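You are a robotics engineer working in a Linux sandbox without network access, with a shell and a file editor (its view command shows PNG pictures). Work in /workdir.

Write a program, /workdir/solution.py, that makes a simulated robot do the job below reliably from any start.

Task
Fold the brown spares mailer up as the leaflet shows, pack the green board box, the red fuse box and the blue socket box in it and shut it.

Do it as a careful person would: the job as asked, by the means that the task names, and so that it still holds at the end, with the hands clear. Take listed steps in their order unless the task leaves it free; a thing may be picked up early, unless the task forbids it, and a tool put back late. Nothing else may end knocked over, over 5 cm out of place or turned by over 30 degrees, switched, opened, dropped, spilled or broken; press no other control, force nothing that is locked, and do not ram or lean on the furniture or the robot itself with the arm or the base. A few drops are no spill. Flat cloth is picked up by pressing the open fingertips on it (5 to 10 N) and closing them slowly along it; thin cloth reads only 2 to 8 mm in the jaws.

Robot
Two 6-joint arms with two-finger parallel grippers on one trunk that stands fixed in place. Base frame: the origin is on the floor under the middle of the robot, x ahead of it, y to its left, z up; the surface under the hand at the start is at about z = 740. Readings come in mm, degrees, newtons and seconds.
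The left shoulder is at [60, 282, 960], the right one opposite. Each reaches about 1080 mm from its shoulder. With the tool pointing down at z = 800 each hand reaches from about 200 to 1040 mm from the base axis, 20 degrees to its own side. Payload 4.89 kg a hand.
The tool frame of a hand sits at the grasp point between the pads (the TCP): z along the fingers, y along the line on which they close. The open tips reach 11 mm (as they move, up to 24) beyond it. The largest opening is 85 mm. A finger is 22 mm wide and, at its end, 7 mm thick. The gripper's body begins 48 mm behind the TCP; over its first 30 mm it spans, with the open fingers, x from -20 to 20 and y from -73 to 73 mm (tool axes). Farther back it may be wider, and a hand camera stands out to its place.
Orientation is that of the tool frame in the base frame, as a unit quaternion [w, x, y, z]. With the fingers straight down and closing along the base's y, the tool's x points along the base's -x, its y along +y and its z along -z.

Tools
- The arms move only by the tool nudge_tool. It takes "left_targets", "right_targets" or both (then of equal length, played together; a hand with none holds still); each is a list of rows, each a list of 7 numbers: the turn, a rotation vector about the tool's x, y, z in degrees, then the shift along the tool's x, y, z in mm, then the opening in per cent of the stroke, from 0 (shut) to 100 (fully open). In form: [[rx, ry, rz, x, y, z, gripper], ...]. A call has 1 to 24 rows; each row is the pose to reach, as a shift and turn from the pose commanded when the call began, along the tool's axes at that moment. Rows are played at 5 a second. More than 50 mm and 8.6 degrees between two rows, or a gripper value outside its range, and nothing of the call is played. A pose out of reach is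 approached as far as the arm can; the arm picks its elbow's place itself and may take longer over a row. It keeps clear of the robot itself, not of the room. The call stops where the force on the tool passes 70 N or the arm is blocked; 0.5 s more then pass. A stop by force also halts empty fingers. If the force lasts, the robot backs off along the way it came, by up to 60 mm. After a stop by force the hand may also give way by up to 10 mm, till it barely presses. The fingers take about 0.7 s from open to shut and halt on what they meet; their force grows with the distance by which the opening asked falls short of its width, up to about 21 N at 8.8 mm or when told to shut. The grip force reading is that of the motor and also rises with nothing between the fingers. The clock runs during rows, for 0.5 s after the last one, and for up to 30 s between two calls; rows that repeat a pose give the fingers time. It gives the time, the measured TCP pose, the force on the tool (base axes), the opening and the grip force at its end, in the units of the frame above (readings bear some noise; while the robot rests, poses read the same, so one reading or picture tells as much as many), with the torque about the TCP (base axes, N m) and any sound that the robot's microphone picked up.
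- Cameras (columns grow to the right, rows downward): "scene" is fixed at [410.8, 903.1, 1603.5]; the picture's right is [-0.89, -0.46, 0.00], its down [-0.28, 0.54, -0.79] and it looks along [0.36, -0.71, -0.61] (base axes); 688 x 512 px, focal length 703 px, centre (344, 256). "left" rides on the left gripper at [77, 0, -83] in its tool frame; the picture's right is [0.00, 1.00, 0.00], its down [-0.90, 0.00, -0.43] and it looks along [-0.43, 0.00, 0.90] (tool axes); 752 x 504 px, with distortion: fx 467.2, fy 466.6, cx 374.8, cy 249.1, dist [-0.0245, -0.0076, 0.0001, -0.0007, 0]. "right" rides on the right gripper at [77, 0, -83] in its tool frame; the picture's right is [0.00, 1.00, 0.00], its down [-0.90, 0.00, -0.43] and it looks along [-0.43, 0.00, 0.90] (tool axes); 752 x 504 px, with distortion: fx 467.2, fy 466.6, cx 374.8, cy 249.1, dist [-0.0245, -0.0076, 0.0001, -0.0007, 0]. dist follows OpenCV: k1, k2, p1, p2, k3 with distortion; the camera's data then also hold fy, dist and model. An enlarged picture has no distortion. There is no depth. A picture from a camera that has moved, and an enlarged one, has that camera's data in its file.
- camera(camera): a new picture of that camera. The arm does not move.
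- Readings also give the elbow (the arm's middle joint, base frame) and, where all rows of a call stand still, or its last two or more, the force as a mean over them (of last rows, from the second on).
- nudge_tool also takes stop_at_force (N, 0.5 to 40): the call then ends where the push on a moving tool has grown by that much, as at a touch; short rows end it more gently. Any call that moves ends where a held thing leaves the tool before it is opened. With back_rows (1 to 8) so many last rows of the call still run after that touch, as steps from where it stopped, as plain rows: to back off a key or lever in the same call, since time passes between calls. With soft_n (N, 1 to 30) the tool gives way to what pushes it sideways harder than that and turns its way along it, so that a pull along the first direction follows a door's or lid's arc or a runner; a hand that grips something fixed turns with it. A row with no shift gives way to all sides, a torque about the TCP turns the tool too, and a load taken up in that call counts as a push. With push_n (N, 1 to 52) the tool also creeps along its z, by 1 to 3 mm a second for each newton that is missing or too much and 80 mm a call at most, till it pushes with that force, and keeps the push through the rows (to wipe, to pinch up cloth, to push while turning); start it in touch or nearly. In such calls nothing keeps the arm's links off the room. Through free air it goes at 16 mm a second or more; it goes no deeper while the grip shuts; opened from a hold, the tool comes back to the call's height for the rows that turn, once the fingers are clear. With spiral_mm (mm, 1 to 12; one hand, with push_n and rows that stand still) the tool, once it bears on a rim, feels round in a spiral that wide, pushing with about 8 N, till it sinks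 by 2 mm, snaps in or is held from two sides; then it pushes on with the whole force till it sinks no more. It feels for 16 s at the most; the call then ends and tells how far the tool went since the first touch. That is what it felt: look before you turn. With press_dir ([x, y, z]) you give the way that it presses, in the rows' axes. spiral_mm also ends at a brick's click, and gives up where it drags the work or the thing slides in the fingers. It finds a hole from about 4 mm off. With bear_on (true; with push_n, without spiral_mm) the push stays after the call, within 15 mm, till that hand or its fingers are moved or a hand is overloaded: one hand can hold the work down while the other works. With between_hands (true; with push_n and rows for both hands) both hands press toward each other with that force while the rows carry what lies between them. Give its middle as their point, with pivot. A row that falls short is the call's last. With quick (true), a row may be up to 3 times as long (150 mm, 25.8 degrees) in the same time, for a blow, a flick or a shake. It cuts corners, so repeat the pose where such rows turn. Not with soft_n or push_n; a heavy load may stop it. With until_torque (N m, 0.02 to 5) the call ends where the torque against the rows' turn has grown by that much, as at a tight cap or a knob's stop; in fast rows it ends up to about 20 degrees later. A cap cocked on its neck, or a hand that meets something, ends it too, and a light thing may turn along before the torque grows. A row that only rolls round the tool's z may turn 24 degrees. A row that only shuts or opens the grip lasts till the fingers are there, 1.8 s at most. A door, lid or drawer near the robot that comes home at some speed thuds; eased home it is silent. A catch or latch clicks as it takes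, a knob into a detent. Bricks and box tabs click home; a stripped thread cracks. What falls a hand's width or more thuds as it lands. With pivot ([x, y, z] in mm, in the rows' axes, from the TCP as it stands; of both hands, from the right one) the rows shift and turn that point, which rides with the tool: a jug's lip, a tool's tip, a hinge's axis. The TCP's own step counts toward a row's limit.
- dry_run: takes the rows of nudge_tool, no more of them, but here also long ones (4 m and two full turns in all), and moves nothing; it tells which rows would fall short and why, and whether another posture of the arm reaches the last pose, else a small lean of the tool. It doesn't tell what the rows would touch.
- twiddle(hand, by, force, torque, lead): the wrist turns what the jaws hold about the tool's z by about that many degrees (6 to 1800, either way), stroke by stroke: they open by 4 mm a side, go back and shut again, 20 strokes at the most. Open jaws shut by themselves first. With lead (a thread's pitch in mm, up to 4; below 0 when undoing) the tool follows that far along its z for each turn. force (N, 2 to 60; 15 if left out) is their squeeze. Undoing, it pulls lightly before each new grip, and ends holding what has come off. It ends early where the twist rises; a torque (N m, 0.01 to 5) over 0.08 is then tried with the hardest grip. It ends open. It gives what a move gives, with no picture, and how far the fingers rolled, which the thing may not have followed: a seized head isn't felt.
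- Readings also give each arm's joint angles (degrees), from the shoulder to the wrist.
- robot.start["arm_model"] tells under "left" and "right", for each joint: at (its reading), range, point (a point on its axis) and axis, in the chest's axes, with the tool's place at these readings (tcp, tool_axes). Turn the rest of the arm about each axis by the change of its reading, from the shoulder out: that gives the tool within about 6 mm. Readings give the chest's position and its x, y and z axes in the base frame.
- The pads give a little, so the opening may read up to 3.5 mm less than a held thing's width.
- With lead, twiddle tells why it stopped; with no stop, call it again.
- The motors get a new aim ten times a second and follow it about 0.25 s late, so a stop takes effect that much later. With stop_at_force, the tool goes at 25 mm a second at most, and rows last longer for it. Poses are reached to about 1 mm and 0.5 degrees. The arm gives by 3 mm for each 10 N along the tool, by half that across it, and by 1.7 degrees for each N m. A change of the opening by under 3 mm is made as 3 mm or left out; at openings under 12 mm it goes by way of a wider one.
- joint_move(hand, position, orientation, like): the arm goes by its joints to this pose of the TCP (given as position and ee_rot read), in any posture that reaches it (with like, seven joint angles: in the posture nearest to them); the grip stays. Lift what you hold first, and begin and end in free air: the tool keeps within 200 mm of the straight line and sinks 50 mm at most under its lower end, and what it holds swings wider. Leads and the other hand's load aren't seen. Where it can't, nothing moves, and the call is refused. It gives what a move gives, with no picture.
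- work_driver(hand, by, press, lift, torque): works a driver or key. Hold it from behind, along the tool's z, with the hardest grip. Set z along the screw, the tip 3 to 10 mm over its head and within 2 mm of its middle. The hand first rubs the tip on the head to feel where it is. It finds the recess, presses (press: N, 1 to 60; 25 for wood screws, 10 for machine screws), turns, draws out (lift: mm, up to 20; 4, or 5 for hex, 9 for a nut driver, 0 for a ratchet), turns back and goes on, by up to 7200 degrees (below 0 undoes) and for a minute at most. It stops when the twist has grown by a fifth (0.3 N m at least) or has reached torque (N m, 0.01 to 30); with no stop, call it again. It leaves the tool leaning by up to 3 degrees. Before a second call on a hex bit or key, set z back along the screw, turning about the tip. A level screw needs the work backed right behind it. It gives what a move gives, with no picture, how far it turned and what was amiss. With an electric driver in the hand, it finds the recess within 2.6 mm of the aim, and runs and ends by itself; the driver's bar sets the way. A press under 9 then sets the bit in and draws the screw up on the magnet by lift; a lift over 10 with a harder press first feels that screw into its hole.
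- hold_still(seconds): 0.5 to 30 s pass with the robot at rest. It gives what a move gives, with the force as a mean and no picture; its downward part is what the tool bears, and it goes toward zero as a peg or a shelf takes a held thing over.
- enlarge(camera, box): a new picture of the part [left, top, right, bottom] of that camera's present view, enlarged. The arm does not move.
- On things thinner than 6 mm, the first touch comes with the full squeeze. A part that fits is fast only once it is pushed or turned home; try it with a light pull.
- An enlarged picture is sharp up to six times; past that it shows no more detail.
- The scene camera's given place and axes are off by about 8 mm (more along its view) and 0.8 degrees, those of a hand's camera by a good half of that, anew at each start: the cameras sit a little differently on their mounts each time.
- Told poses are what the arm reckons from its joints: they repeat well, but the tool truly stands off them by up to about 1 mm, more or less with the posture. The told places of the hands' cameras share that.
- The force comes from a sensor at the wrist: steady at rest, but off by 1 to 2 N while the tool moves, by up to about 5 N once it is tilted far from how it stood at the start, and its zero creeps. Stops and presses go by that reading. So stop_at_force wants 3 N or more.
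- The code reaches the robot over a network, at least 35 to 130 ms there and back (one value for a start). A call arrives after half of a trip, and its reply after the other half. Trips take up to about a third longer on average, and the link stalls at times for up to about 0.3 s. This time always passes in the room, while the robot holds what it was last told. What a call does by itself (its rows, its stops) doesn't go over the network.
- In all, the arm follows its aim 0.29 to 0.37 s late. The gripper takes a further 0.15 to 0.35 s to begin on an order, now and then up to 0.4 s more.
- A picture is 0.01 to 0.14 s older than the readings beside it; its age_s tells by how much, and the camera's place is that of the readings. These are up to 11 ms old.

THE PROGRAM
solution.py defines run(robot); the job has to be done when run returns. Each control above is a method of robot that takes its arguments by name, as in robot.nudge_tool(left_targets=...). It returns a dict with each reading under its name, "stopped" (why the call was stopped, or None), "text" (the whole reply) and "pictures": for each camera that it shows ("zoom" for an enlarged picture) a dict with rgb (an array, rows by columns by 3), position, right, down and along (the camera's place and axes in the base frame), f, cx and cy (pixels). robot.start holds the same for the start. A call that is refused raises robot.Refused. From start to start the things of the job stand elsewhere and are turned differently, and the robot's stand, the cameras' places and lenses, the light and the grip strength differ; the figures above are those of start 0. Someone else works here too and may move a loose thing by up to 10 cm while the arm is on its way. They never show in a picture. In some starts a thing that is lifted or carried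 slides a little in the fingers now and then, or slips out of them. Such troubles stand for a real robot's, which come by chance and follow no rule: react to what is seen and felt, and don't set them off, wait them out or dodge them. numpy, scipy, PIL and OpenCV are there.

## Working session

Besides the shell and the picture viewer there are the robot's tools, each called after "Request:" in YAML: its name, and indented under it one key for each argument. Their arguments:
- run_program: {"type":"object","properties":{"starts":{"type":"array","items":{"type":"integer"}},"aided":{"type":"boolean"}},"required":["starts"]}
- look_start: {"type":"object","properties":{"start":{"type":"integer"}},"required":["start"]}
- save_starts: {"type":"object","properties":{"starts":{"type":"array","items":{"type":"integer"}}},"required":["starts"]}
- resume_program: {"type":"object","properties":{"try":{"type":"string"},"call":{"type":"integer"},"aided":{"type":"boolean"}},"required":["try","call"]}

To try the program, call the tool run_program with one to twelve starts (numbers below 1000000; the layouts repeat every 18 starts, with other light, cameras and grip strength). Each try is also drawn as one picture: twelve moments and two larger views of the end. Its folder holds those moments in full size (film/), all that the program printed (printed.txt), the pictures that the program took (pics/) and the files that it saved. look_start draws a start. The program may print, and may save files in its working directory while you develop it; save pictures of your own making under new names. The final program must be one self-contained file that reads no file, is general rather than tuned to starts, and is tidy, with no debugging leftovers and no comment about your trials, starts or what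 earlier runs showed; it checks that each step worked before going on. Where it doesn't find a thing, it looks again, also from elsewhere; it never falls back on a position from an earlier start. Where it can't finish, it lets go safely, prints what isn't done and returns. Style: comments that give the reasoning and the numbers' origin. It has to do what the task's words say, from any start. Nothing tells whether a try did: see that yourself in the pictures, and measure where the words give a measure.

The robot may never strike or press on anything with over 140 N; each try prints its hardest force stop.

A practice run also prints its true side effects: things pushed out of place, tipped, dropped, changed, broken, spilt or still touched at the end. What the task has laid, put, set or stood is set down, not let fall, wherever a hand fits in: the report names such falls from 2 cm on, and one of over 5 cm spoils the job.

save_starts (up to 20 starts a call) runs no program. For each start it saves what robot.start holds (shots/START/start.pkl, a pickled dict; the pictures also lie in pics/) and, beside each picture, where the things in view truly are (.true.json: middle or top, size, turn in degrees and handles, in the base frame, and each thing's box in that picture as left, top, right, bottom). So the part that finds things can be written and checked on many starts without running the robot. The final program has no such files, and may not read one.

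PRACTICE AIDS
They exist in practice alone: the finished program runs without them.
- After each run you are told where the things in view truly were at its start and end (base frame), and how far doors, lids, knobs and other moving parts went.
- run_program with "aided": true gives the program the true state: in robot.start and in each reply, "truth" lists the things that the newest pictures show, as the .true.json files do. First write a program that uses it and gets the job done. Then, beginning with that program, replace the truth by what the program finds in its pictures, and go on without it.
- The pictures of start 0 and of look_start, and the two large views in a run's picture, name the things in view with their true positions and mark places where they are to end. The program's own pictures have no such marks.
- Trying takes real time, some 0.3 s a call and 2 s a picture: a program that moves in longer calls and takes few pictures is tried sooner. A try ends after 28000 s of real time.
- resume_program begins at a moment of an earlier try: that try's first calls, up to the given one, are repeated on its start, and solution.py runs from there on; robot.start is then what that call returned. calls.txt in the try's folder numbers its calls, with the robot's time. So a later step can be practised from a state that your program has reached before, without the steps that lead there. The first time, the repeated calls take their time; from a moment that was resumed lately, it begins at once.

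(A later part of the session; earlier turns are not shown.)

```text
truly, at the start (base frame, mm): brown spares mailer middle [728.0, -108.0, 741.0], turned -91.0 degrees; green board box middle [811.0, 345.0, 748.0], turned -120.0 degrees; brown spares mailer inside top [732.0, -108.0, 743.0], turned -91.0 degrees; red fuse box middle [915.0, -387.0, 748.0], turned 154.0 degrees; blue socket box middle [957.0, -276.0, 748.0], turned -110.0 degrees; brown spares mailer right inner wall middle [725.0, -299.0, 741.0], turned to 0.0 degrees (shut 90.0, open 0.0); brown spares mailer left front ear middle [646.0, 7.0, 741.0], turned to -0.0 degrees (shut 90.0, open 0.0); brown spares mailer right wall top middle [726.0, -266.0, 741.0], turned to 0.0 degrees (shut 90.0, open 0.0); brown spares mailer left inner wall middle [731.0, 83.0, 741.0], turned to 0.0 degrees (shut 90.0, open 0.0); brown spares mailer left wall top middle [730.0, 50.0, 741.0], turned to 0.0 degrees (shut 90.0, open 0.0); brown spares mailer right front ear middle [643.0, -220.0, 741.0], turned to -0.0 degrees (shut 90.0, open 0.0); brown spares mailer right outer wall middle [726.0, -232.0, 741.0], turned to -0.0 degrees (shut 90.0, open 0.0); brown spares mailer left outer wall middle [730.0, 16.0, 741.0], turned to -0.0 degrees (shut 90.0, open 0.0); brown spares mailer front wall middle [644.0, -107.0, 741.0], turned to -0.0 degrees (shut 90.0, open 0.0); brown spares mailer right back ear middle [809.0, -223.0, 741.0], turned to 0.0 degrees (shut 90.0, open 0.0)
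truly, at the end (base frame, mm): brown spares mailer right wall top middle [703.0, -92.0, 803.0], turned to 80.5 degrees (shut 90.0, open 0.0); brown spares mailer left wall top middle [702.0, 88.0, 803.0], turned to 81.3 degrees (shut 90.0, open 0.0); brown spares mailer right lid wing middle [703.0, -81.0, 778.0], turned to 98.6 degrees (shut 90.0, open 0.0); brown spares mailer right outer wall middle [703.0, -96.0, 772.0], turned to 89.6 degrees (shut 90.0, open 0.0); brown spares mailer right inner wall middle [703.0, -88.0, 774.0], turned to 98.7 degrees (shut 90.0, open 0.0); brown spares mailer left lid wing middle [703.0, 77.0, 778.0], turned to 97.8 degrees (shut 90.0, open 0.0); brown spares mailer left outer wall middle [702.0, 91.0, 772.0], turned to 89.6 degrees (shut 90.0, open 0.0); brown spares mailer left inner wall middle [702.0, 84.0, 774.0], turned to 97.9 degrees (shut 90.0, open 0.0); brown spares mailer lid middle [703.0, -2.0, 800.0], turned to 91.3 degrees (shut 90.0, open 0.0); brown spares mailer front wall middle [648.0, -2.0, 772.0], turned to 89.2 degrees (shut 90.0, open 0.0); brown spares mailer tuck flap middle [651.0, -2.0, 771.0], turned to 88.3 degrees (shut 90.0, open 0.0); brown spares mailer back wall middle [756.0, -2.0, 772.0], turned to 91.2 degrees (shut 90.0, open 0.0)
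truly, parts that move: brown spares mailer right inner wall turns from 90 (shut) to 0 (open) degrees: 0 at the start, 0 to 109.1 on the way, 98.7 at the end; brown spares mailer left front ear turns from 90 (shut) to 0 (open) degrees: -0 at the start, -0 to 151.2 on the way, 89.5 at the end; brown spares mailer right wall top turns from 90 (shut) to 0 (open) degrees: 0 at the start, -0.6 to 99.6 on the way, 80.5 at the end; brown spares mailer left inner wall turns from 90 (shut) to 0 (open) degrees: 0 at the start, 0 to 109.1 on the way, 97.9 at the end; brown spares mailer left wall top turns from 90 (shut) to 0 (open) degrees: 0 at the start, 0 to 99.7 on the way, 81.3 at the end; brown spares mailer right front ear turns from 90 (shut) to 0 (open) degrees: -0 at the start, -0.1 to 152.1 on the way, 89.5 at the end; brown spares mailer right outer wall turns from 90 (shut) to 0 (open) degrees: -0 at the start, -0 to 90.4 on the way, 89.6 at the end; brown spares mailer left outer wall turns from 90 (shut) to 0 (open) degrees: -0 at the start, -0 to 90.4 on the way, 89.6 at the end
The mailer is folded, packed and shut.

start 509: the program ran to its end; ended at 665 s after 293 calls; force stops 0; side effects: none; picture: runs/081_start509/film.png
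truly, at the start (base frame, mm): brown spares mailer middle [721.0, 104.0, 741.0], turned -122.0 degrees; green board box middle [937.0, 351.0, 748.0], turned -3.0 degrees; brown spares mailer inside top [725.0, 101.0, 743.0], turned -122.0 degrees; red fuse box middle [764.0, -249.0, 748.0], turned -36.0 degrees; blue socket box middle [1020.0, -225.0, 748.0], turned 158.0 degrees; brown spares mailer left front ear middle [712.0, 244.0, 741.0], turned to -0.0 degrees (shut 90.0, open 0.0); brown spares mailer left inner wall middle [823.0, 265.0, 741.0], turned to 0.0 degrees (shut 90.0, open 0.0); brown spares mailer left wall top middle [805.0, 237.0, 741.0], turned to 0.0 degrees (shut 90.0, open 0.0); brown spares mailer left outer wall middle [787.0, 208.0, 741.0], turned to -0.0 degrees (shut 90.0, open 0.0); brown spares mailer front wall middle [650.0, 149.0, 741.0], turned to 0.0 degrees (shut 90.0, open 0.0); brown spares mailer right inner wall middle [619.0, -58.0, 741.0], turned to 0.0 degrees (shut 90.0, open 0.0); brown spares mailer right wall top middle [637.0, -30.0, 741.0], turned to 0.0 degrees (shut 90.0, open 0.0); brown spares mailer left back ear middle [852.0, 155.0, 741.0], turned to 0.0 degrees (shut 90.0, open 0.0); brown spares mailer right outer wall middle [655.0, -1.0, 741.0], turned to -0.0 degrees (shut 90.0, open 0.0); brown spares mailer right back ear middle [731.0, -37.0, 741.0], turned to 0.0 degrees (shut 90.0, open 0.0); brown spares mailer right lid wing middle [807.0, -74.0, 741.0], turned to 0.0 degrees (shut 90.0, open 0.0)
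truly, at the end (base frame, mm): brown spares mailer left wall top middle [656.0, 94.0, 803.0], turned to 81.4 degrees (shut 90.0, open 0.0); brown spares mailer right wall top middle [658.0, -86.0, 803.0], turned to 80.7 degrees (shut 90.0, open 0.0); brown spares mailer left lid wing middle [657.0, 83.0, 778.0], turned to 96.0 degrees (shut 90.0, open 0.0); brown spares mailer right lid wing middle [659.0, -76.0, 778.0], turned to 96.0 degrees (shut 90.0, open 0.0); brown spares mailer left outer wall middle [656.0, 97.0, 772.0], turned to 89.6 degrees (shut 90.0, open 0.0); brown spares mailer left inner wall middle [656.0, 90.0, 774.0], turned to 97.9 degrees (shut 90.0, open 0.0); brown spares mailer right outer wall middle [658.0, -90.0, 772.0], turned to 89.6 degrees (shut 90.0, open 0.0); brown spares mailer right inner wall middle [658.0, -83.0, 774.0], turned to 98.6 degrees (shut 90.0, open 0.0); brown spares mailer lid middle [657.0, 4.0, 800.0], turned to 91.3 degrees (shut 90.0, open 0.0); brown spares mailer front wall middle [602.0, 3.0, 772.0], turned to 89.2 degrees (shut 90.0, open 0.0); brown spares mailer tuck flap middle [605.0, 3.0, 771.0], turned to 88.3 degrees (shut 90.0, open 0.0); brown spares mailer back wall middle [710.0, 4.0, 772.0], turned to 91.2 degrees (shut 90.0, open 0.0)
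truly, parts that move: brown spares mailer left front ear turns from 90 (shut) to 0 (open) degrees: -0 at the start, -0 to 150.6 on the way, 89.5 at the end; brown spares mailer left inner wall turns from 90 (shut) to 0 (open) degrees: 0 at the start, 0 to 109.1 on the way, 97.9 at the end; brown spares mailer left wall top turns from 90 (shut) to 0 (open) degrees: 0 at the start, 0 to 99.7 on the way, 81.4 at the end; brown spares mailer left outer wall turns from 90 (shut) to 0 (open) degrees: -0 at the start, -0 to 90.4 on the way, 89.6 at the end; brown spares mailer front wall turns from 90 (shut) to 0 (open) degrees: 0 at the start, -0.3 to 132.6 on the way, 89.2 at the end; brown spares mailer right inner wall turns from 90 (shut) to 0 (open) degrees: 0 at the start, 0 to 109.1 on the way, 98.6 at the end; brown spares mailer right wall top turns from 90 (shut) to 0 (open) degrees: 0 at the start, -0.5 to 99.5 on the way, 80.7 at the end; brown spares mailer left back ear turns from 90 (shut) to 0 (open) degrees: 0 at the start, -5.4 to 145.1 on the way, 89.5 at the end
The mailer is folded, packed and shut.

start 510: the program ran to its end; ended at 728 s after 319 calls; force stops 0; side effects: none; picture: runs/081_start510/film.png
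truly, at the start (base frame, mm): brown spares mailer middle [741.0, 87.0, 741.0], turned 141.0 degrees; green board box middle [837.0, 374.0, 748.0], turned 86.0 degrees; brown spares mailer inside top [739.0, 84.0, 743.0], turned 141.0 degrees; red fuse box middle [788.0, -162.0, 748.0], turned 104.0 degrees; blue socket box middle [835.0, -269.0, 748.0], turned -100.0 degrees; brown spares mailer right front ear middle [705.0, 224.0, 741.0], turned to -0.0 degrees (shut 90.0, open 0.0); brown spares mailer right wall top middle [619.0, 187.0, 741.0], turned to 0.0 degrees (shut 90.0, open 0.0); brown spares mailer right inner wall middle [593.0, 208.0, 741.0], turned to 0.0 degrees (shut 90.0, open 0.0); brown spares mailer right outer wall middle [645.0, 166.0, 741.0], turned to -0.0 degrees (shut 90.0, open 0.0); brown spares mailer tuck flap middle [585.0, -104.0, 741.0], turned to -0.0 degrees (shut 90.0, open 0.0); brown spares mailer right back ear middle [600.0, 95.0, 741.0], turned to 0.0 degrees (shut 90.0, open 0.0); brown spares mailer front wall middle [794.0, 153.0, 741.0], turned to 0.0 degrees (shut 90.0, open 0.0); brown spares mailer back wall middle [688.0, 22.0, 741.0], turned to -0.0 degrees (shut 90.0, open 0.0); brown spares mailer lid middle [635.0, -42.0, 741.0], turned to -0.0 degrees (shut 90.0, open 0.0); brown spares mailer left lid wing middle [716.0, -109.0, 741.0], turned to 0.0 degrees (shut 90.0, open 0.0); brown spares mailer right lid wing middle [554.0, 23.0, 741.0], turned to 0.0 degrees (shut 90.0, open 0.0)
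truly, at the end (base frame, mm): brown spares mailer right wall top middle [660.0, -87.0, 803.0], turned to 80.0 degrees (shut 90.0, open 0.0); brown spares mailer left wall top middle [659.0, 93.0, 803.0], turned to 80.8 degrees (shut 90.0, open 0.0); brown spares mailer right lid wing middle [661.0, -77.0, 778.0], turned to 96.0 degrees (shut 90.0, open 0.0); brown spares mailer left lid wing middle [660.0, 82.0, 778.0], turned to 97.5 degrees (shut 90.0, open 0.0); brown spares mailer right outer wall middle [660.0, -91.0, 772.0], turned to 89.6 degrees (shut 90.0, open 0.0); brown spares mailer left outer wall middle [659.0, 96.0, 772.0], turned to 89.6 degrees (shut 90.0, open 0.0); brown spares mailer right inner wall middle [660.0, -84.0, 774.0], turned to 99.2 degrees (shut 90.0, open 0.0); brown spares mailer left inner wall middle [659.0, 89.0, 774.0], turned to 98.4 degrees (shut 90.0, open 0.0); brown spares mailer lid middle [660.0, 3.0, 800.0], turned to 91.3 degrees (shut 90.0, open 0.0); brown spares mailer front wall middle [605.0, 3.0, 772.0], turned to 89.2 degrees (shut 90.0, open 0.0); brown spares mailer tuck flap middle [608.0, 3.0, 771.0], turned to 88.3 degrees (shut 90.0, open 0.0); brown spares mailer back wall middle [713.0, 3.0, 772.0], turned to 91.2 degrees (shut 90.0, open 0.0)
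truly, parts that move: brown spares mailer right front ear turns from 90 (shut) to 0 (open) degrees: -0 at the start, -0.9 to 152.9 on the way, 89.5 at the end; brown spares mailer right wall top turns from 90 (shut) to 0 (open) degrees: 0 at the start, -0.5 to 99.1 on the way, 80 at the end; brown spares mailer right inner wall turns from 90 (shut) to 0 (open) degrees: 0 at the start, 0 to 109.4 on the way, 99.2 at the end; brown spares mailer right outer wall turns from 90 (shut) to 0 (open) degrees: -0 at the start, -0.1 to 90.1 on the way, 89.6 at the end; brown spares mailer tuck flap turns from 90 (shut) to 0 (open) degrees: -0 at the start, -0 to 116 on the way, 88.3 at the end; brown spares mailer right back ear turns from 90 (shut) to 0 (open) degrees: 0 at the start, -5.3 to 141.7 on the way, 89.5 at the end; brown spares mailer front wall turns from 90 (shut) to 0 (open) degrees: 0 at the start, -0.2 to 134.8 on the way, 89.2 at the end; brown spares mailer back wall turns from 90 (shut) to 0 (open) degrees: -0 at the start, -0.3 to 91.3 on the way, 91.2 at the end
The mailer is folded, packed and shut.

start 511: the program ran to its end; ended at 832 s after 363 calls; force stops 0; side effects: none; picture: runs/081_start511/film.png
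truly, at the start (base frame, mm): brown spares mailer middle [792.0, 195.0, 741.0], turned -30.0 degrees; green board box middle [1047.0, 430.0, 748.0], turned -93.0 degrees; brown spares mailer inside top [794.0, 198.0, 743.0], turned -30.0 degrees; red fuse box middle [786.0, -29.0, 748.0], turned -153.0 degrees; blue socket box middle [988.0, -50.0, 748.0], turned -15.0 degrees; brown spares mailer left inner wall middle [627.0, 292.0, 741.0], turned to -0.0 degrees (shut 90.0, open 0.0); brown spares mailer left back ear middle [736.0, 324.0, 741.0], turned to 0.0 degrees (shut 90.0, open 0.0); brown spares mailer left wall top middle [656.0, 275.0, 741.0], turned to -0.0 degrees (shut 90.0, open 0.0); brown spares mailer left outer wall middle [685.0, 258.0, 741.0], turned to -0.0 degrees (shut 90.0, open 0.0); brown spares mailer left lid wing middle [787.0, 393.0, 741.0], turned to 0.0 degrees (shut 90.0, open 0.0); brown spares mailer left front ear middle [652.0, 181.0, 741.0], turned to -0.0 degrees (shut 90.0, open 0.0); brown spares mailer back wall middle [835.0, 268.0, 741.0], turned to -0.0 degrees (shut 90.0, open 0.0); brown spares mailer lid middle [877.0, 339.0, 741.0], turned to -0.0 degrees (shut 90.0, open 0.0); brown spares mailer tuck flap middle [917.0, 408.0, 741.0], turned to -0.0 degrees (shut 90.0, open 0.0); brown spares mailer front wall middle [749.0, 122.0, 741.0], turned to 0.0 degrees (shut 90.0, open 0.0); brown spares mailer right lid wing middle [967.0, 287.0, 741.0], turned to 0.0 degrees (shut 90.0, open 0.0)
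truly, at the end (base frame, mm): brown spares mailer left wall top middle [707.0, 93.0, 803.0], turned to 80.9 degrees (shut 90.0, open 0.0); brown spares mailer right wall top middle [709.0, -87.0, 803.0], turned to 80.1 degrees (shut 90.0, open 0.0); brown spares mailer left lid wing middle [708.0, 82.0, 778.0], turned to 96.8 degrees (shut 90.0, open 0.0); brown spares mailer right lid wing middle [710.0, -76.0, 778.0], turned to 97.9 degrees (shut 90.0, open 0.0); brown spares mailer left outer wall middle [706.0, 96.0, 772.0], turned to 89.6 degrees (shut 90.0, open 0.0); brown spares mailer right outer wall middle [709.0, -91.0, 772.0], turned to 89.6 degrees (shut 90.0, open 0.0); brown spares mailer left inner wall middle [707.0, 89.0, 774.0], turned to 98.3 degrees (shut 90.0, open 0.0); brown spares mailer right inner wall middle [709.0, -83.0, 774.0], turned to 99.1 degrees (shut 90.0, open 0.0); brown spares mailer lid middle [708.0, 3.0, 800.0], turned to 91.3 degrees (shut 90.0, open 0.0); brown spares mailer front wall middle [653.0, 2.0, 772.0], turned to 89.2 degrees (shut 90.0, open 0.0); brown spares mailer tuck flap middle [656.0, 2.0, 771.0], turned to 88.3 degrees (shut 90.0, open 0.0); brown spares mailer back wall middle [761.0, 4.0, 772.0], turned to 91.2 degrees (shut 90.0, open 0.0)
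truly, parts that move: brown spares mailer left inner wall turns from 90 (shut) to 0 (open) degrees: -0 at the start, -0 to 109.1 on the way, 98.3 at the end; brown spares mailer left back ear turns from 90 (shut) to 0 (open) degrees: 0 at the start, -1.2 to 145.2 on the way, 89.5 at the end; brown spares mailer left wall top turns from 90 (shut) to 0 (open) degrees: -0 at the start, -0 to 99.7 on the way, 80.9 at the end; brown spares mailer left outer wall turns from 90 (shut) to 0 (open) degrees: -0 at the start, -0 to 90.4 on the way, 89.6 at the end; brown spares mailer left lid wing turns from 90 (shut) to 0 (open) degrees: 0 at the start, 0 to 163 on the way, 96.8 at the end; brown spares mailer left front ear turns from 90 (shut) to 0 (open) degrees: -0 at the start, -1.3 to 149.7 on the way, 89.5 at the end; brown spares mailer back wall turns from 90 (shut) to 0 (open) degrees: -0 at the start, -0.4 to 91.3 on the way, 91.2 at the end; brown spares mailer lid turns from 90 (shut) to 0 (open) degrees: -0 at the start, -0.2 to 91.3 on the way, 91.3 at the end
The mailer is folded, packed and shut.
```

```bash
cd /workdir; cat dev/inside.py; python3 dev/inside.py 081
```

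```text
import sys,glob,json,os,numpy as np
from PIL import Image,ImageDraw
ds=sorted(glob.glob('/workdir/runs/%s_*'%sys.argv[1])); tiles=[]
for d in ds:
    calls=[l.split() for l in open(d+'/calls.txt')]
    js=sorted(glob.glob(d+'/pics/*right.json'),key=lambda f:int(os.path.basename(f).split('_')[0]))
    # last right picture taken from straight above the mailer
    def above(f):
        c=json.load(open(f)); p=c['position']; return abs(p[2]-1104)<12 and abs(p[1])<190
    f=[f for f in js if above(f)][-1]
    a=Image.open(f.replace('.json','.png')).crop((226,10,526,232)).resize((230,170))
    b=Image.open(js[-1].replace('.json','.png')).crop((226,50,506,330)).resize((170,170))
    t=Image.new('RGB',(400,170)); t.paste(a,(0,0)); t.paste(b,(230,0)); ImageDraw.Draw(t).text((3,2),d[-3:],fill=(255,255,0)); tiles.append(t)
S=Image.new('RGB',(1200,170*((len(tiles)+2)//3)))
for i,t in enumerate(tiles): S.paste(t,(400*(i%3),170*(i//3)))
S.save('/tmp/inside_%s.png'%sys.argv[1])
```

View /tmp/inside_081.png

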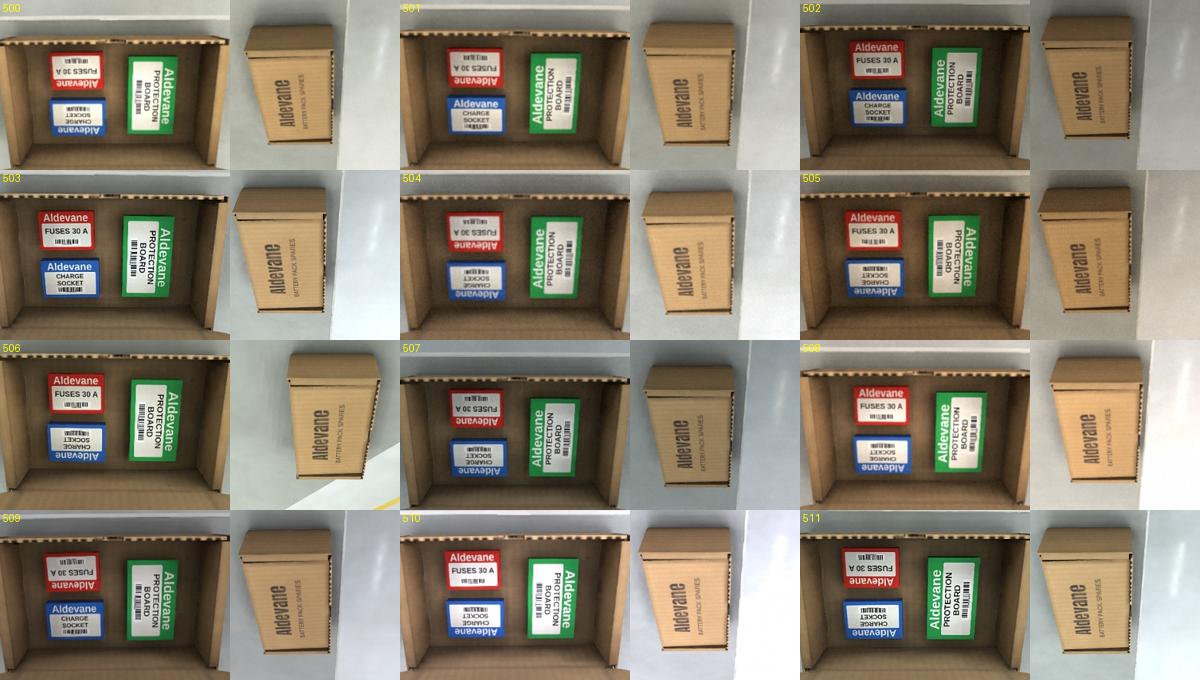

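View /workdir/runs/081_start511/film.png

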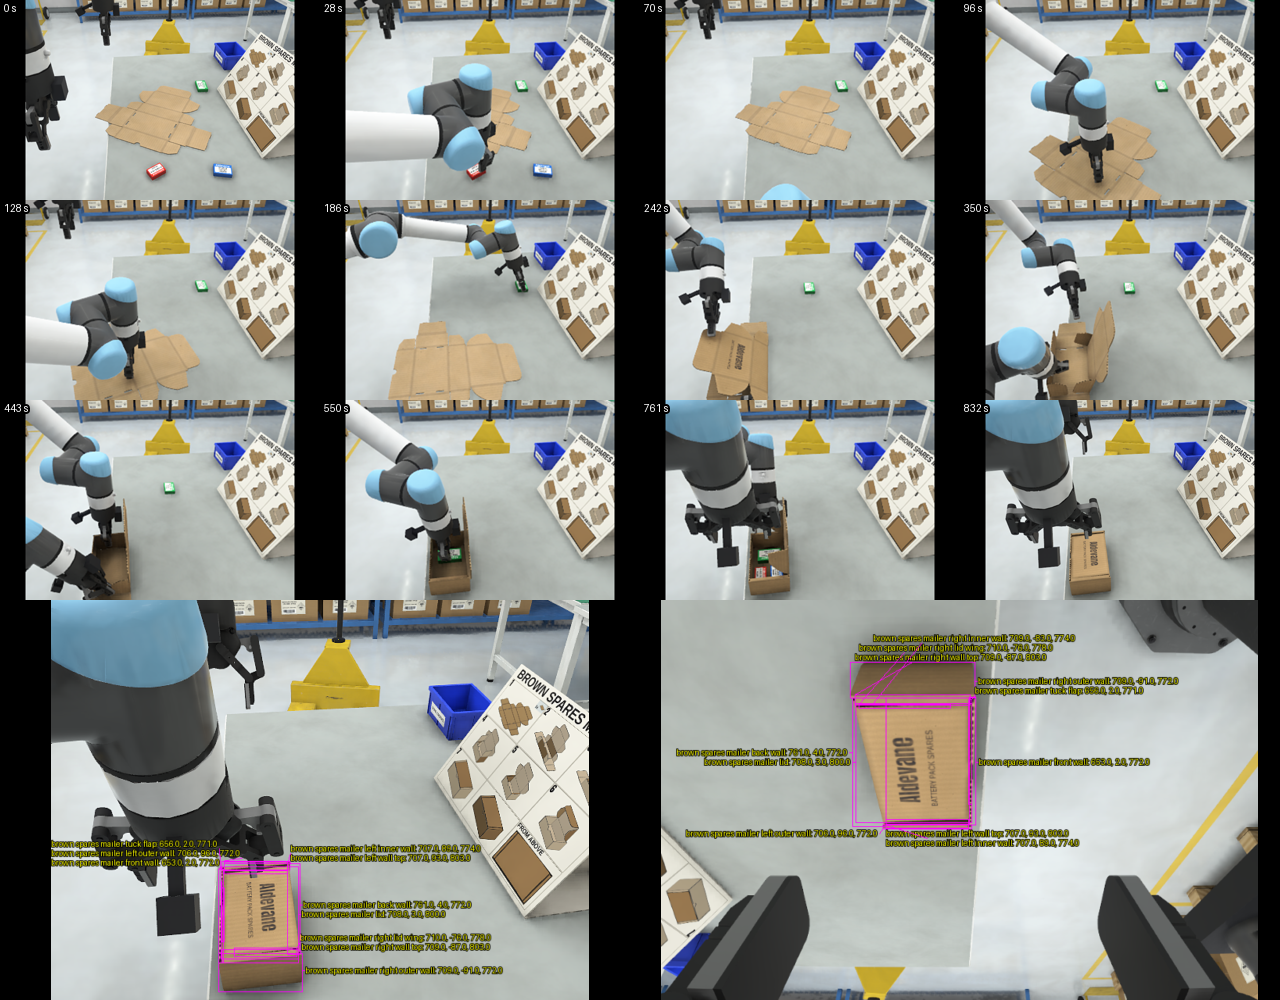

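Request:
run_program:
  starts: [512,513,514,515,516,517,48214,77771,123458,250009,640015,901234]
  aided: false

```text
start 512: the program ran to its end; ended at 735 s after 337 calls; force stops 0; side effects: none; picture: runs/082_start512/film.png
truly, at the start (base frame, mm): brown spares mailer middle [763.0, 98.0, 741.0], turned -99.0 degrees; green board box middle [911.0, 307.0, 748.0], turned 147.0 degrees; brown spares mailer inside top [767.0, 97.0, 743.0], turned -99.0 degrees; red fuse box middle [989.0, -91.0, 748.0], turned 147.0 degrees; blue socket box middle [1018.0, -252.0, 748.0], turned -13.0 degrees; brown spares mailer left front ear middle [699.0, 223.0, 741.0], turned to -0.0 degrees (shut 90.0, open 0.0); brown spares mailer front wall middle [680.0, 111.0, 741.0], turned to 0.0 degrees (shut 90.0, open 0.0); brown spares mailer left wall top middle [788.0, 254.0, 741.0], turned to 0.0 degrees (shut 90.0, open 0.0); brown spares mailer left outer wall middle [782.0, 221.0, 741.0], turned to -0.0 degrees (shut 90.0, open 0.0); brown spares mailer left inner wall middle [793.0, 287.0, 741.0], turned to 0.0 degrees (shut 90.0, open 0.0); brown spares mailer right inner wall middle [733.0, -91.0, 741.0], turned to 0.0 degrees (shut 90.0, open 0.0); brown spares mailer right wall top middle [738.0, -58.0, 741.0], turned to 0.0 degrees (shut 90.0, open 0.0); brown spares mailer right front ear middle [663.0, -1.0, 741.0], turned to -0.0 degrees (shut 90.0, open 0.0); brown spares mailer right outer wall middle [743.0, -24.0, 741.0], turned to -0.0 degrees (shut 90.0, open 0.0); brown spares mailer right back ear middle [827.0, -27.0, 741.0], turned to 0.0 degrees (shut 90.0, open 0.0); brown spares mailer left back ear middle [863.0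, 197.0, 741.0], turned to 0.0 degrees (shut 90.0, open 0.0)
truly, at the end (base frame, mm): brown spares mailer left wall top middle [659.0, 94.0, 803.0], turned to 81.4 degrees (shut 90.0, open 0.0); brown spares mailer right wall top middle [659.0, -87.0, 803.0], turned to 80.2 degrees (shut 90.0, open 0.0); brown spares mailer left lid wing middle [660.0, 83.0, 778.0], turned to 95.2 degrees (shut 90.0, open 0.0); brown spares mailer left outer wall middle [659.0, 97.0, 772.0], turned to 89.6 degrees (shut 90.0, open 0.0); brown spares mailer left inner wall middle [659.0, 90.0, 774.0], turned to 97.8 degrees (shut 90.0, open 0.0); brown spares mailer right lid wing middle [660.0, -75.0, 778.0], turned to 98.3 degrees (shut 90.0, open 0.0); brown spares mailer right outer wall middle [659.0, -90.0, 772.0], turned to 89.6 degrees (shut 90.0, open 0.0); brown spares mailer right inner wall middle [659.0, -83.0, 774.0], turned to 99.0 degrees (shut 90.0, open 0.0); brown spares mailer lid middle [659.0, 3.0, 800.0], turned to 91.3 degrees (shut 90.0, open 0.0); brown spares mailer front wall middle [605.0, 4.0, 772.0], turned to 89.2 degrees (shut 90.0, open 0.0); brown spares mailer tuck flap middle [608.0, 4.0, 771.0], turned to 88.3 degrees (shut 90.0, open 0.0); brown spares mailer back wall middle [712.0, 3.0, 772.0], turned to 91.2 degrees (shut 90.0, open 0.0)
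truly, parts that move: brown spares mailer left front ear turns from 90 (shut) to 0 (open) degrees: -0 at the start, -0 to 151 on the way, 89.5 at the end; brown spares mailer front wall turns from 90 (shut) to 0 (open) degrees: 0 at the start, -0.2 to 132.8 on the way, 89.2 at the end; brown spares mailer left wall top turns from 90 (shut) to 0 (open) degrees: 0 at the start, 0 to 98.8 on the way, 81.4 at the end; brown spares mailer left outer wall turns from 90 (shut) to 0 (open) degrees: -0 at the start, -0 to 90.3 on the way, 89.6 at the end; brown spares mailer left inner wall turns from 90 (shut) to 0 (open) degrees: 0 at the start, 0 to 109.7 on the way, 97.8 at the end; brown spares mailer right inner wall turns from 90 (shut) to 0 (open) degrees: 0 at the start, 0 to 109.3 on the way, 99 at the end; brown spares mailer right wall top turns from 90 (shut) to 0 (open) degrees: 0 at the start, -0.6 to 99.6 on the way, 80.2 at the end; brown spares mailer right front ear turns from 90 (shut) to 0 (open) degrees: -0 at the start, -0 to 153.1 on the way, 89.5 at the end
The mailer is folded, packed and shut.

start 513: the program ran to its end; ended at 657 s after 277 calls; force stops 0; side effects: none; picture: runs/082_start513/film.png
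truly, at the start (base frame, mm): brown spares mailer middle [675.0, 4.0, 741.0], turned -85.0 degrees; green board box middle [927.0, 263.0, 748.0], turned 43.0 degrees; brown spares mailer inside top [679.0, 4.0, 743.0], turned -85.0 degrees; red fuse box middle [874.0, -230.0, 748.0], turned 3.0 degrees; blue socket box middle [783.0, -346.0, 748.0], turned 179.0 degrees; brown spares mailer left inner wall middle [660.0, 194.0, 741.0], turned to 0.0 degrees (shut 90.0, open 0.0); brown spares mailer left wall top middle [662.0, 161.0, 741.0], turned to 0.0 degrees (shut 90.0, open 0.0); brown spares mailer left outer wall middle [665.0, 127.0, 741.0], turned to -0.0 degrees (shut 90.0, open 0.0); brown spares mailer left front ear middle [583.0, 111.0, 741.0], turned to -0.0 degrees (shut 90.0, open 0.0); brown spares mailer left back ear middle [749.0, 124.0, 741.0], turned to 0.0 degrees (shut 90.0, open 0.0); brown spares mailer right front ear middle [601.0, -116.0, 741.0], turned to -0.0 degrees (shut 90.0, open 0.0); brown spares mailer right inner wall middle [690.0, -187.0, 741.0], turned to 0.0 degrees (shut 90.0, open 0.0); brown spares mailer right wall top middle [687.0, -154.0, 741.0], turned to 0.0 degrees (shut 90.0, open 0.0); brown spares mailer right outer wall middle [684.0, -120.0, 741.0], turned to -0.0 degrees (shut 90.0, open 0.0); brown spares mailer left lid wing middle [834.0, 121.0, 741.0], turned to 0.0 degrees (shut 90.0, open 0.0); brown spares mailer front wall middle [591.0, -3.0, 741.0], turned to -0.0 degrees (shut 90.0, open 0.0)
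truly, at the end (base frame, mm): brown spares mailer left wall top middle [656.0, 89.0, 803.0], turned to 80.9 degrees (shut 90.0, open 0.0); brown spares mailer right wall top middle [658.0, -91.0, 803.0], turned to 80.1 degrees (shut 90.0, open 0.0); brown spares mailer left lid wing middle [657.0, 79.0, 778.0], turned to 96.1 degrees (shut 90.0, open 0.0); brown spares mailer left outer wall middle [656.0, 92.0, 772.0], turned to 89.6 degrees (shut 90.0, open 0.0); brown spares mailer right lid wing middle [659.0, -80.0, 778.0], turned to 98.1 degrees (shut 90.0, open 0.0); brown spares mailer right outer wall middle [658.0, -95.0, 772.0], turned to 89.6 degrees (shut 90.0, open 0.0); brown spares mailer left inner wall middle [656.0, 85.0, 774.0], turned to 98.3 degrees (shut 90.0, open 0.0); brown spares mailer right inner wall middle [658.0, -88.0, 774.0], turned to 99.1 degrees (shut 90.0, open 0.0); brown spares mailer lid middle [657.0, -1.0, 800.0], turned to 91.4 degrees (shut 90.0, open 0.0); brown spares mailer front wall middle [603.0, -2.0, 772.0], turned to 89.3 degrees (shut 90.0, open 0.0); brown spares mailer tuck flap middle [606.0, -2.0, 771.0], turned to 88.2 degrees (shut 90.0, open 0.0); brown spares mailer back wall middle [710.0, -1.0, 772.0], turned to 91.1 degrees (shut 90.0, open 0.0)
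truly, parts that move: brown spares mailer left inner wall turns from 90 (shut) to 0 (open) degrees: 0 at the start, 0 to 109.2 on the way, 98.3 at the end; brown spares mailer left wall top turns from 90 (shut) to 0 (open) degrees: 0 at the start, 0 to 98.7 on the way, 80.9 at the end; brown spares mailer left outer wall turns from 90 (shut) to 0 (open) degrees: -0 at the start, -0 to 90.3 on the way, 89.6 at the end; brown spares mailer left front ear turns from 90 (shut) to 0 (open) degrees: -0 at the start, -0 to 150.5 on the way, 89.5 at the end; brown spares mailer left back ear turns from 90 (shut) to 0 (open) degrees: 0 at the start, -1.2 to 146.4 on the way, 89.5 at the end; brown spares mailer right front ear turns from 90 (shut) to 0 (open) degrees: -0 at the start, -0 to 152.6 on the way, 89.5 at the end; brown spares mailer right inner wall turns from 90 (shut) to 0 (open) degrees: 0 at the start, 0 to 108.9 on the way, 99.1 at the end; brown spares mailer right wall top turns from 90 (shut) to 0 (open) degrees: 0 at the start, -0.9 to 98.5 on the way, 80.1 at the end
The mailer is folded, packed and shut.

start 514: the program ran to its end; ended at 667 s after 293 calls; force stops 0; side effects: none; picture: runs/082_start514/film.png
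truly, at the start (base frame, mm): brown spares mailer middle [762.0, -92.0, 741.0], turned -98.0 degrees; green board box middle [920.0, 238.0, 748.0], turned 76.0 degrees; brown spares mailer inside top [766.0, -93.0, 743.0], turned -98.0 degrees; red fuse box middle [923.0, -313.0, 748.0], turned -18.0 degrees; blue socket box middle [1046.0, -281.0, 748.0], turned -49.0 degrees; brown spares mailer right front ear middle [664.0, -193.0, 741.0], turned to -0.0 degrees (shut 90.0, open 0.0); brown spares mailer right inner wall middle [735.0, -281.0, 741.0], turned to 0.0 degrees (shut 90.0, open 0.0); brown spares mailer right wall top middle [740.0, -249.0, 741.0], turned to 0.0 degrees (shut 90.0, open 0.0); brown spares mailer left inner wall middle [789.0, 97.0, 741.0], turned to 0.0 degrees (shut 90.0, open 0.0); brown spares mailer right outer wall middle [744.0, -215.0, 741.0], turned to -0.0 degrees (shut 90.0, open 0.0); brown spares mailer left front ear middle [696.0, 32.0, 741.0], turned to -0.0 degrees (shut 90.0, open 0.0); brown spares mailer left wall top middle [784.0, 64.0, 741.0], turned to 0.0 degrees (shut 90.0, open 0.0); brown spares mailer front wall middle [678.0, -80.0, 741.0], turned to 0.0 degrees (shut 90.0, open 0.0); brown spares mailer left outer wall middle [779.0, 31.0, 741.0], turned to -0.0 degrees (shut 90.0, open 0.0); brown spares mailer right back ear middle [828.0, -217.0, 741.0], turned to 0.0 degrees (shut 90.0, open 0.0); brown spares mailer left back ear middle [860.0, 9.0, 741.0], turned to 0.0 degrees (shut 90.0, open 0.0)
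truly, at the end (base frame, mm): brown spares mailer left wall top middle [700.0, 92.0, 803.0], turned to 80.8 degrees (shut 90.0, open 0.0); brown spares mailer right wall top middle [703.0, -89.0, 803.0], turned to 80.7 degrees (shut 90.0, open 0.0); brown spares mailer left lid wing middle [701.0, 80.0, 778.0], turned to 98.7 degrees (shut 90.0, open 0.0); brown spares mailer left outer wall middle [700.0, 95.0, 772.0], turned to 89.6 degrees (shut 90.0, open 0.0); brown spares mailer left inner wall middle [700.0, 88.0, 774.0], turned to 98.5 degrees (shut 90.0, open 0.0); brown spares mailer right lid wing middle [704.0, -78.0, 778.0], turned to 97.6 degrees (shut 90.0, open 0.0); brown spares mailer right outer wall middle [703.0, -92.0, 772.0], turned to 89.6 degrees (shut 90.0, open 0.0); brown spares mailer right inner wall middle [703.0, -85.0, 774.0], turned to 98.6 degrees (shut 90.0, open 0.0); brown spares mailer lid middle [702.0, 1.0, 800.0], turned to 91.3 degrees (shut 90.0, open 0.0); brown spares mailer front wall middle [647.0, 0.0, 772.0], turned to 89.2 degrees (shut 90.0, open 0.0); brown spares mailer tuck flap middle [650.0, 1.0, 771.0], turned to 88.3 degrees (shut 90.0, open 0.0); brown spares mailer back wall middle [755.0, 2.0, 772.0], turned to 91.2 degrees (shut 90.0, open 0.0)
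truly, parts that move: brown spares mailer right front ear turns from 90 (shut) to 0 (open) degrees: -0 at the start, -0 to 152.6 on the way, 89.5 at the end; brown spares mailer right inner wall turns from 90 (shut) to 0 (open) degrees: 0 at the start, 0 to 107 on the way, 98.6 at the end; brown spares mailer right wall top turns from 90 (shut) to 0 (open) degrees: 0 at the start, 0 to 99.7 on the way, 80.7 at the end; brown spares mailer left inner wall turns from 90 (shut) to 0 (open) degrees: 0 at the start, 0 to 108.6 on the way, 98.5 at the end; brown spares mailer right outer wall turns from 90 (shut) to 0 (open) degrees: -0 at the start, -0 to 90.4 on the way, 89.6 at the end; brown spares mailer left front ear turns from 90 (shut) to 0 (open) degrees: -0 at the start, -0 to 150.1 on the way, 89.5 at the end; brown spares mailer left wall top turns from 90 (shut) to 0 (open) degrees: 0 at the start, -0.6 to 98.5 on the way, 80.8 at the end; brown spares mailer front wall turns from 90 (shut) to 0 (open) degrees: 0 at the start, -0.3 to 131.6 on the way, 89.2 at the end
The mailer is folded, packed and shut.

start 515: the program ran to its end; ended at 795 s after 354 calls; force stops 0; side effects: none; picture: runs/082_start515/film.png
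truly, at the start (base frame, mm): brown spares mailer middle [777.0, -24.0, 741.0], turned 3.0 degrees; green board box middle [1028.0, 338.0, 748.0], turned 79.0 degrees; brown spares mailer inside top [777.0, -20.0, 743.0], turned 3.0 degrees; red fuse box middle [875.0, -185.0, 748.0], turned -164.0 degrees; blue socket box middle [941.0, -357.0, 748.0], turned -41.0 degrees; brown spares mailer left lid wing middle [664.0, 139.0, 741.0], turned to 0.0 degrees (shut 90.0, open 0.0); brown spares mailer left front ear middle [668.0, -113.0, 741.0], turned to -0.0 degrees (shut 90.0, open 0.0); brown spares mailer tuck flap middle [765.0, 223.0, 741.0], turned to -0.0 degrees (shut 90.0, open 0.0); brown spares mailer lid middle [769.0, 144.0, 741.0], turned to -0.0 degrees (shut 90.0, open 0.0); brown spares mailer left back ear middle [659.0, 53.0, 741.0], turned to 0.0 degrees (shut 90.0, open 0.0); brown spares mailer front wall middle [782.0, -108.0, 741.0], turned to 0.0 degrees (shut 90.0, open 0.0); brown spares mailer back wall middle [773.0, 61.0, 741.0], turned to -0.0 degrees (shut 90.0, open 0.0); brown spares mailer left inner wall middle [586.0, -34.0, 741.0], turned to -0.0 degrees (shut 90.0, open 0.0); brown spares mailer left wall top middle [620.0, -32.0, 741.0], turned to -0.0 degrees (shut 90.0, open 0.0); brown spares mailer left outer wall middle [653.0, -30.0, 741.0], turned to -0.0 degrees (shut 90.0, open 0.0); brown spares mailer right lid wing middle [873.0, 149.0, 741.0], turned to 0.0 degrees (shut 90.0, open 0.0)
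truly, at the end (base frame, mm): brown spares mailer right wall top middle [659.0, -89.0, 803.0], turned to 80.2 degrees (shut 90.0, open 0.0); brown spares mailer left wall top middle [661.0, 92.0, 803.0], turned to 80.8 degrees (shut 90.0, open 0.0); brown spares mailer right lid wing middle [660.0, -78.0, 778.0], turned to 95.2 degrees (shut 90.0, open 0.0); brown spares mailer left lid wing middle [662.0, 82.0, 778.0], turned to 94.5 degrees (shut 90.0, open 0.0); brown spares mailer right outer wall middle [659.0, -92.0, 772.0], turned to 89.6 degrees (shut 90.0, open 0.0); brown spares mailer left outer wall middle [661.0, 95.0, 772.0], turned to 89.6 degrees (shut 90.0, open 0.0); brown spares mailer right inner wall middle [659.0, -85.0, 774.0], turned to 99.0 degrees (shut 90.0, open 0.0); brown spares mailer left inner wall middle [661.0, 88.0, 774.0], turned to 98.4 degrees (shut 90.0, open 0.0); brown spares mailer lid middle [660.0, 2.0, 800.0], turned to 91.3 degrees (shut 90.0, open 0.0); brown spares mailer front wall middle [605.0, 2.0, 772.0], turned to 89.2 degrees (shut 90.0, open 0.0); brown spares mailer tuck flap middle [608.0, 2.0, 771.0], turned to 88.3 degrees (shut 90.0, open 0.0); brown spares mailer back wall middle [713.0, 1.0, 772.0], turned to 91.2 degrees (shut 90.0, open 0.0)
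truly, parts that move: brown spares mailer left lid wing turns from 90 (shut) to 0 (open) degrees: 0 at the start, 0 to 163.2 on the way, 94.5 at the end; brown spares mailer left front ear turns from 90 (shut) to 0 (open) degrees: -0 at the start, -2.8 to 153.6 on the way, 89.5 at the end; brown spares mailer tuck flap turns from 90 (shut) to 0 (open) degrees: -0 at the start, -0 to 119.3 on the way, 88.3 at the end; brown spares mailer lid turns from 90 (shut) to 0 (open) degrees: -0 at the start, -0.6 to 91.3 on the way, 91.3 at the end; brown spares mailer left back ear turns from 90 (shut) to 0 (open) degrees: 0 at the start, -1.1 to 144 on the way, 89.5 at the end; brown spares mailer front wall turns from 90 (shut) to 0 (open) degrees: 0 at the start, -0.2 to 135.9 on the way, 89.2 at the end; brown spares mailer back wall turns from 90 (shut) to 0 (open) degrees: -0 at the start, -0.3 to 91.3 on the way, 91.2 at the end; brown spares mailer left inner wall turns from 90 (shut) to 0 (open) degrees: -0 at the start, -0 to 108.2 on the way, 98.4 at the end
The mailer is folded, packed and shut.

start 516: the program ran to its end; ended at 691 s after 309 calls; force stops 0; side effects: none; picture: runs/082_start516/film.png
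truly, at the start (base frame, mm): brown spares mailer middle [714.0, 127.0, 741.0], turned -84.0 degrees; green board box middle [860.0, 342.0, 748.0], turned 48.0 degrees; brown spares mailer inside top [718.0, 128.0, 743.0], turned -84.0 degrees; red fuse box middle [985.0, -190.0, 748.0], turned -153.0 degrees; blue socket box middle [887.0, -124.0, 748.0], turned 87.0 degrees; brown spares mailer left front ear middle [621.0, 233.0, 741.0], turned to -0.0 degrees (shut 90.0, open 0.0); brown spares mailer left wall top middle [699.0, 285.0, 741.0], turned to 0.0 degrees (shut 90.0, open 0.0); brown spares mailer left outer wall middle [702.0, 251.0, 741.0], turned to -0.0 degrees (shut 90.0, open 0.0); brown spares mailer left inner wall middle [696.0, 318.0, 741.0], turned to 0.0 degrees (shut 90.0, open 0.0); brown spares mailer left back ear middle [786.0, 249.0, 741.0], turned to 0.0 degrees (shut 90.0, open 0.0); brown spares mailer front wall middle [631.0, 119.0, 741.0], turned to 0.0 degrees (shut 90.0, open 0.0); brown spares mailer right inner wall middle [733.0, -63.0, 741.0], turned to 0.0 degrees (shut 90.0, open 0.0); brown spares mailer right front ear middle [643.0, 6.0, 741.0], turned to -0.0 degrees (shut 90.0, open 0.0); brown spares mailer right wall top middle [730.0, -30.0, 741.0], turned to 0.0 degrees (shut 90.0, open 0.0); brown spares mailer back wall middle [799.0, 136.0, 741.0], turned to -0.0 degrees (shut 90.0, open 0.0); brown spares mailer right outer wall middle [727.0, 4.0, 741.0], turned to -0.0 degrees (shut 90.0, open 0.0)
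truly, at the end (base frame, mm): brown spares mailer left wall top middle [654.0, 97.0, 803.0], turned to 80.7 degrees (shut 90.0, open 0.0); brown spares mailer right wall top middle [654.0, -84.0, 803.0], turned to 80.6 degrees (shut 90.0, open 0.0); brown spares mailer left lid wing middle [655.0, 86.0, 778.0], turned to 96.7 degrees (shut 90.0, open 0.0); brown spares mailer left outer wall middle [654.0, 100.0, 772.0], turned to 89.6 degrees (shut 90.0, open 0.0); brown spares mailer left inner wall middle [654.0, 93.0, 774.0], turned to 98.5 degrees (shut 90.0, open 0.0); brown spares mailer right lid wing middle [655.0, -73.0, 778.0], turned to 96.7 degrees (shut 90.0, open 0.0); brown spares mailer right outer wall middle [654.0, -87.0, 772.0], turned to 89.6 degrees (shut 90.0, open 0.0); brown spares mailer right inner wall middle [654.0, -80.0, 774.0], turned to 98.6 degrees (shut 90.0, open 0.0); brown spares mailer lid middle [654.0, 7.0, 800.0], turned to 91.3 degrees (shut 90.0, open 0.0); brown spares mailer front wall middle [600.0, 6.0, 772.0], turned to 89.2 degrees (shut 90.0, open 0.0); brown spares mailer tuck flap middle [603.0, 6.0, 771.0], turned to 88.3 degrees (shut 90.0, open 0.0); brown spares mailer back wall middle [708.0, 7.0, 772.0], turned to 91.2 degrees (shut 90.0, open 0.0)
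truly, parts that move: brown spares mailer left front ear turns from 90 (shut) to 0 (open) degrees: -0 at the start, -0 to 152.7 on the way, 89.5 at the end; brown spares mailer left wall top turns from 90 (shut) to 0 (open) degrees: 0 at the start, -0.3 to 99.7 on the way, 80.7 at the end; brown spares mailer left outer wall turns from 90 (shut) to 0 (open) degrees: -0 at the start, -0 to 90.4 on the way, 89.6 at the end; brown spares mailer left inner wall turns from 90 (shut) to 0 (open) degrees: 0 at the start, -0.2 to 108.2 on the way, 98.5 at the end; brown spares mailer left back ear turns from 90 (shut) to 0 (open) degrees: 0 at the start, -1.2 to 146.1 on the way, 89.5 at the end; brown spares mailer front wall turns from 90 (shut) to 0 (open) degrees: 0 at the start, -0.2 to 131.4 on the way, 89.2 at the end; brown spares mailer right inner wall turns from 90 (shut) to 0 (open) degrees: 0 at the start, 0 to 109.2 on the way, 98.6 at the end; brown spares mailer right front ear turns from 90 (shut) to 0 (open) degrees: -0 at the start, -0 to 151.1 on the way, 89.5 at the end
The mailer is folded, packed and shut.

start 517: the program ran to its end; ended at 840 s after 380 calls; force stops 0; side effects: none; picture: runs/082_start517/film.png
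truly, at the start (base frame, mm): brown spares mailer middle [822.0, 150.0, 741.0], turned 69.0 degrees; green board box middle [1046.0, 227.0, 748.0], turned -34.0 degrees; brown spares mailer inside top [818.0, 152.0, 743.0], turned 69.0 degrees; red fuse box middle [726.0, -243.0, 748.0], turned -25.0 degrees; blue socket box middle [707.0, -130.0, 748.0], turned -26.0 degrees; brown spares mailer right lid wing middle [704.0, 308.0, 741.0], turned to 0.0 degrees (shut 90.0, open 0.0); brown spares mailer lid middle [666.0, 211.0, 741.0], turned to -0.0 degrees (shut 90.0, open 0.0); brown spares mailer tuck flap middle [592.0, 240.0, 741.0], turned to -0.0 degrees (shut 90.0, open 0.0); brown spares mailer right back ear middle [786.0, 286.0, 741.0], turned to 0.0 degrees (shut 90.0, open 0.0); brown spares mailer back wall middle [743.0, 181.0, 741.0], turned to -0.0 degrees (shut 90.0, open 0.0); brown spares mailer right outer wall middle [867.0, 266.0, 741.0], turned to -0.0 degrees (shut 90.0, open 0.0); brown spares mailer right wall top middle [879.0, 297.0, 741.0], turned to 0.0 degrees (shut 90.0, open 0.0); brown spares mailer left lid wing middle [628.0, 114.0, 741.0], turned to 0.0 degrees (shut 90.0, open 0.0); brown spares mailer right inner wall middle [892.0, 328.0, 741.0], turned to 0.0 degrees (shut 90.0, open 0.0); brown spares mailer left back ear middle [703.0, 74.0, 741.0], turned to 0.0 degrees (shut 90.0, open 0.0); brown spares mailer right front ear middle [941.0, 226.0, 741.0], turned to -0.0 degrees (shut 90.0, open 0.0)
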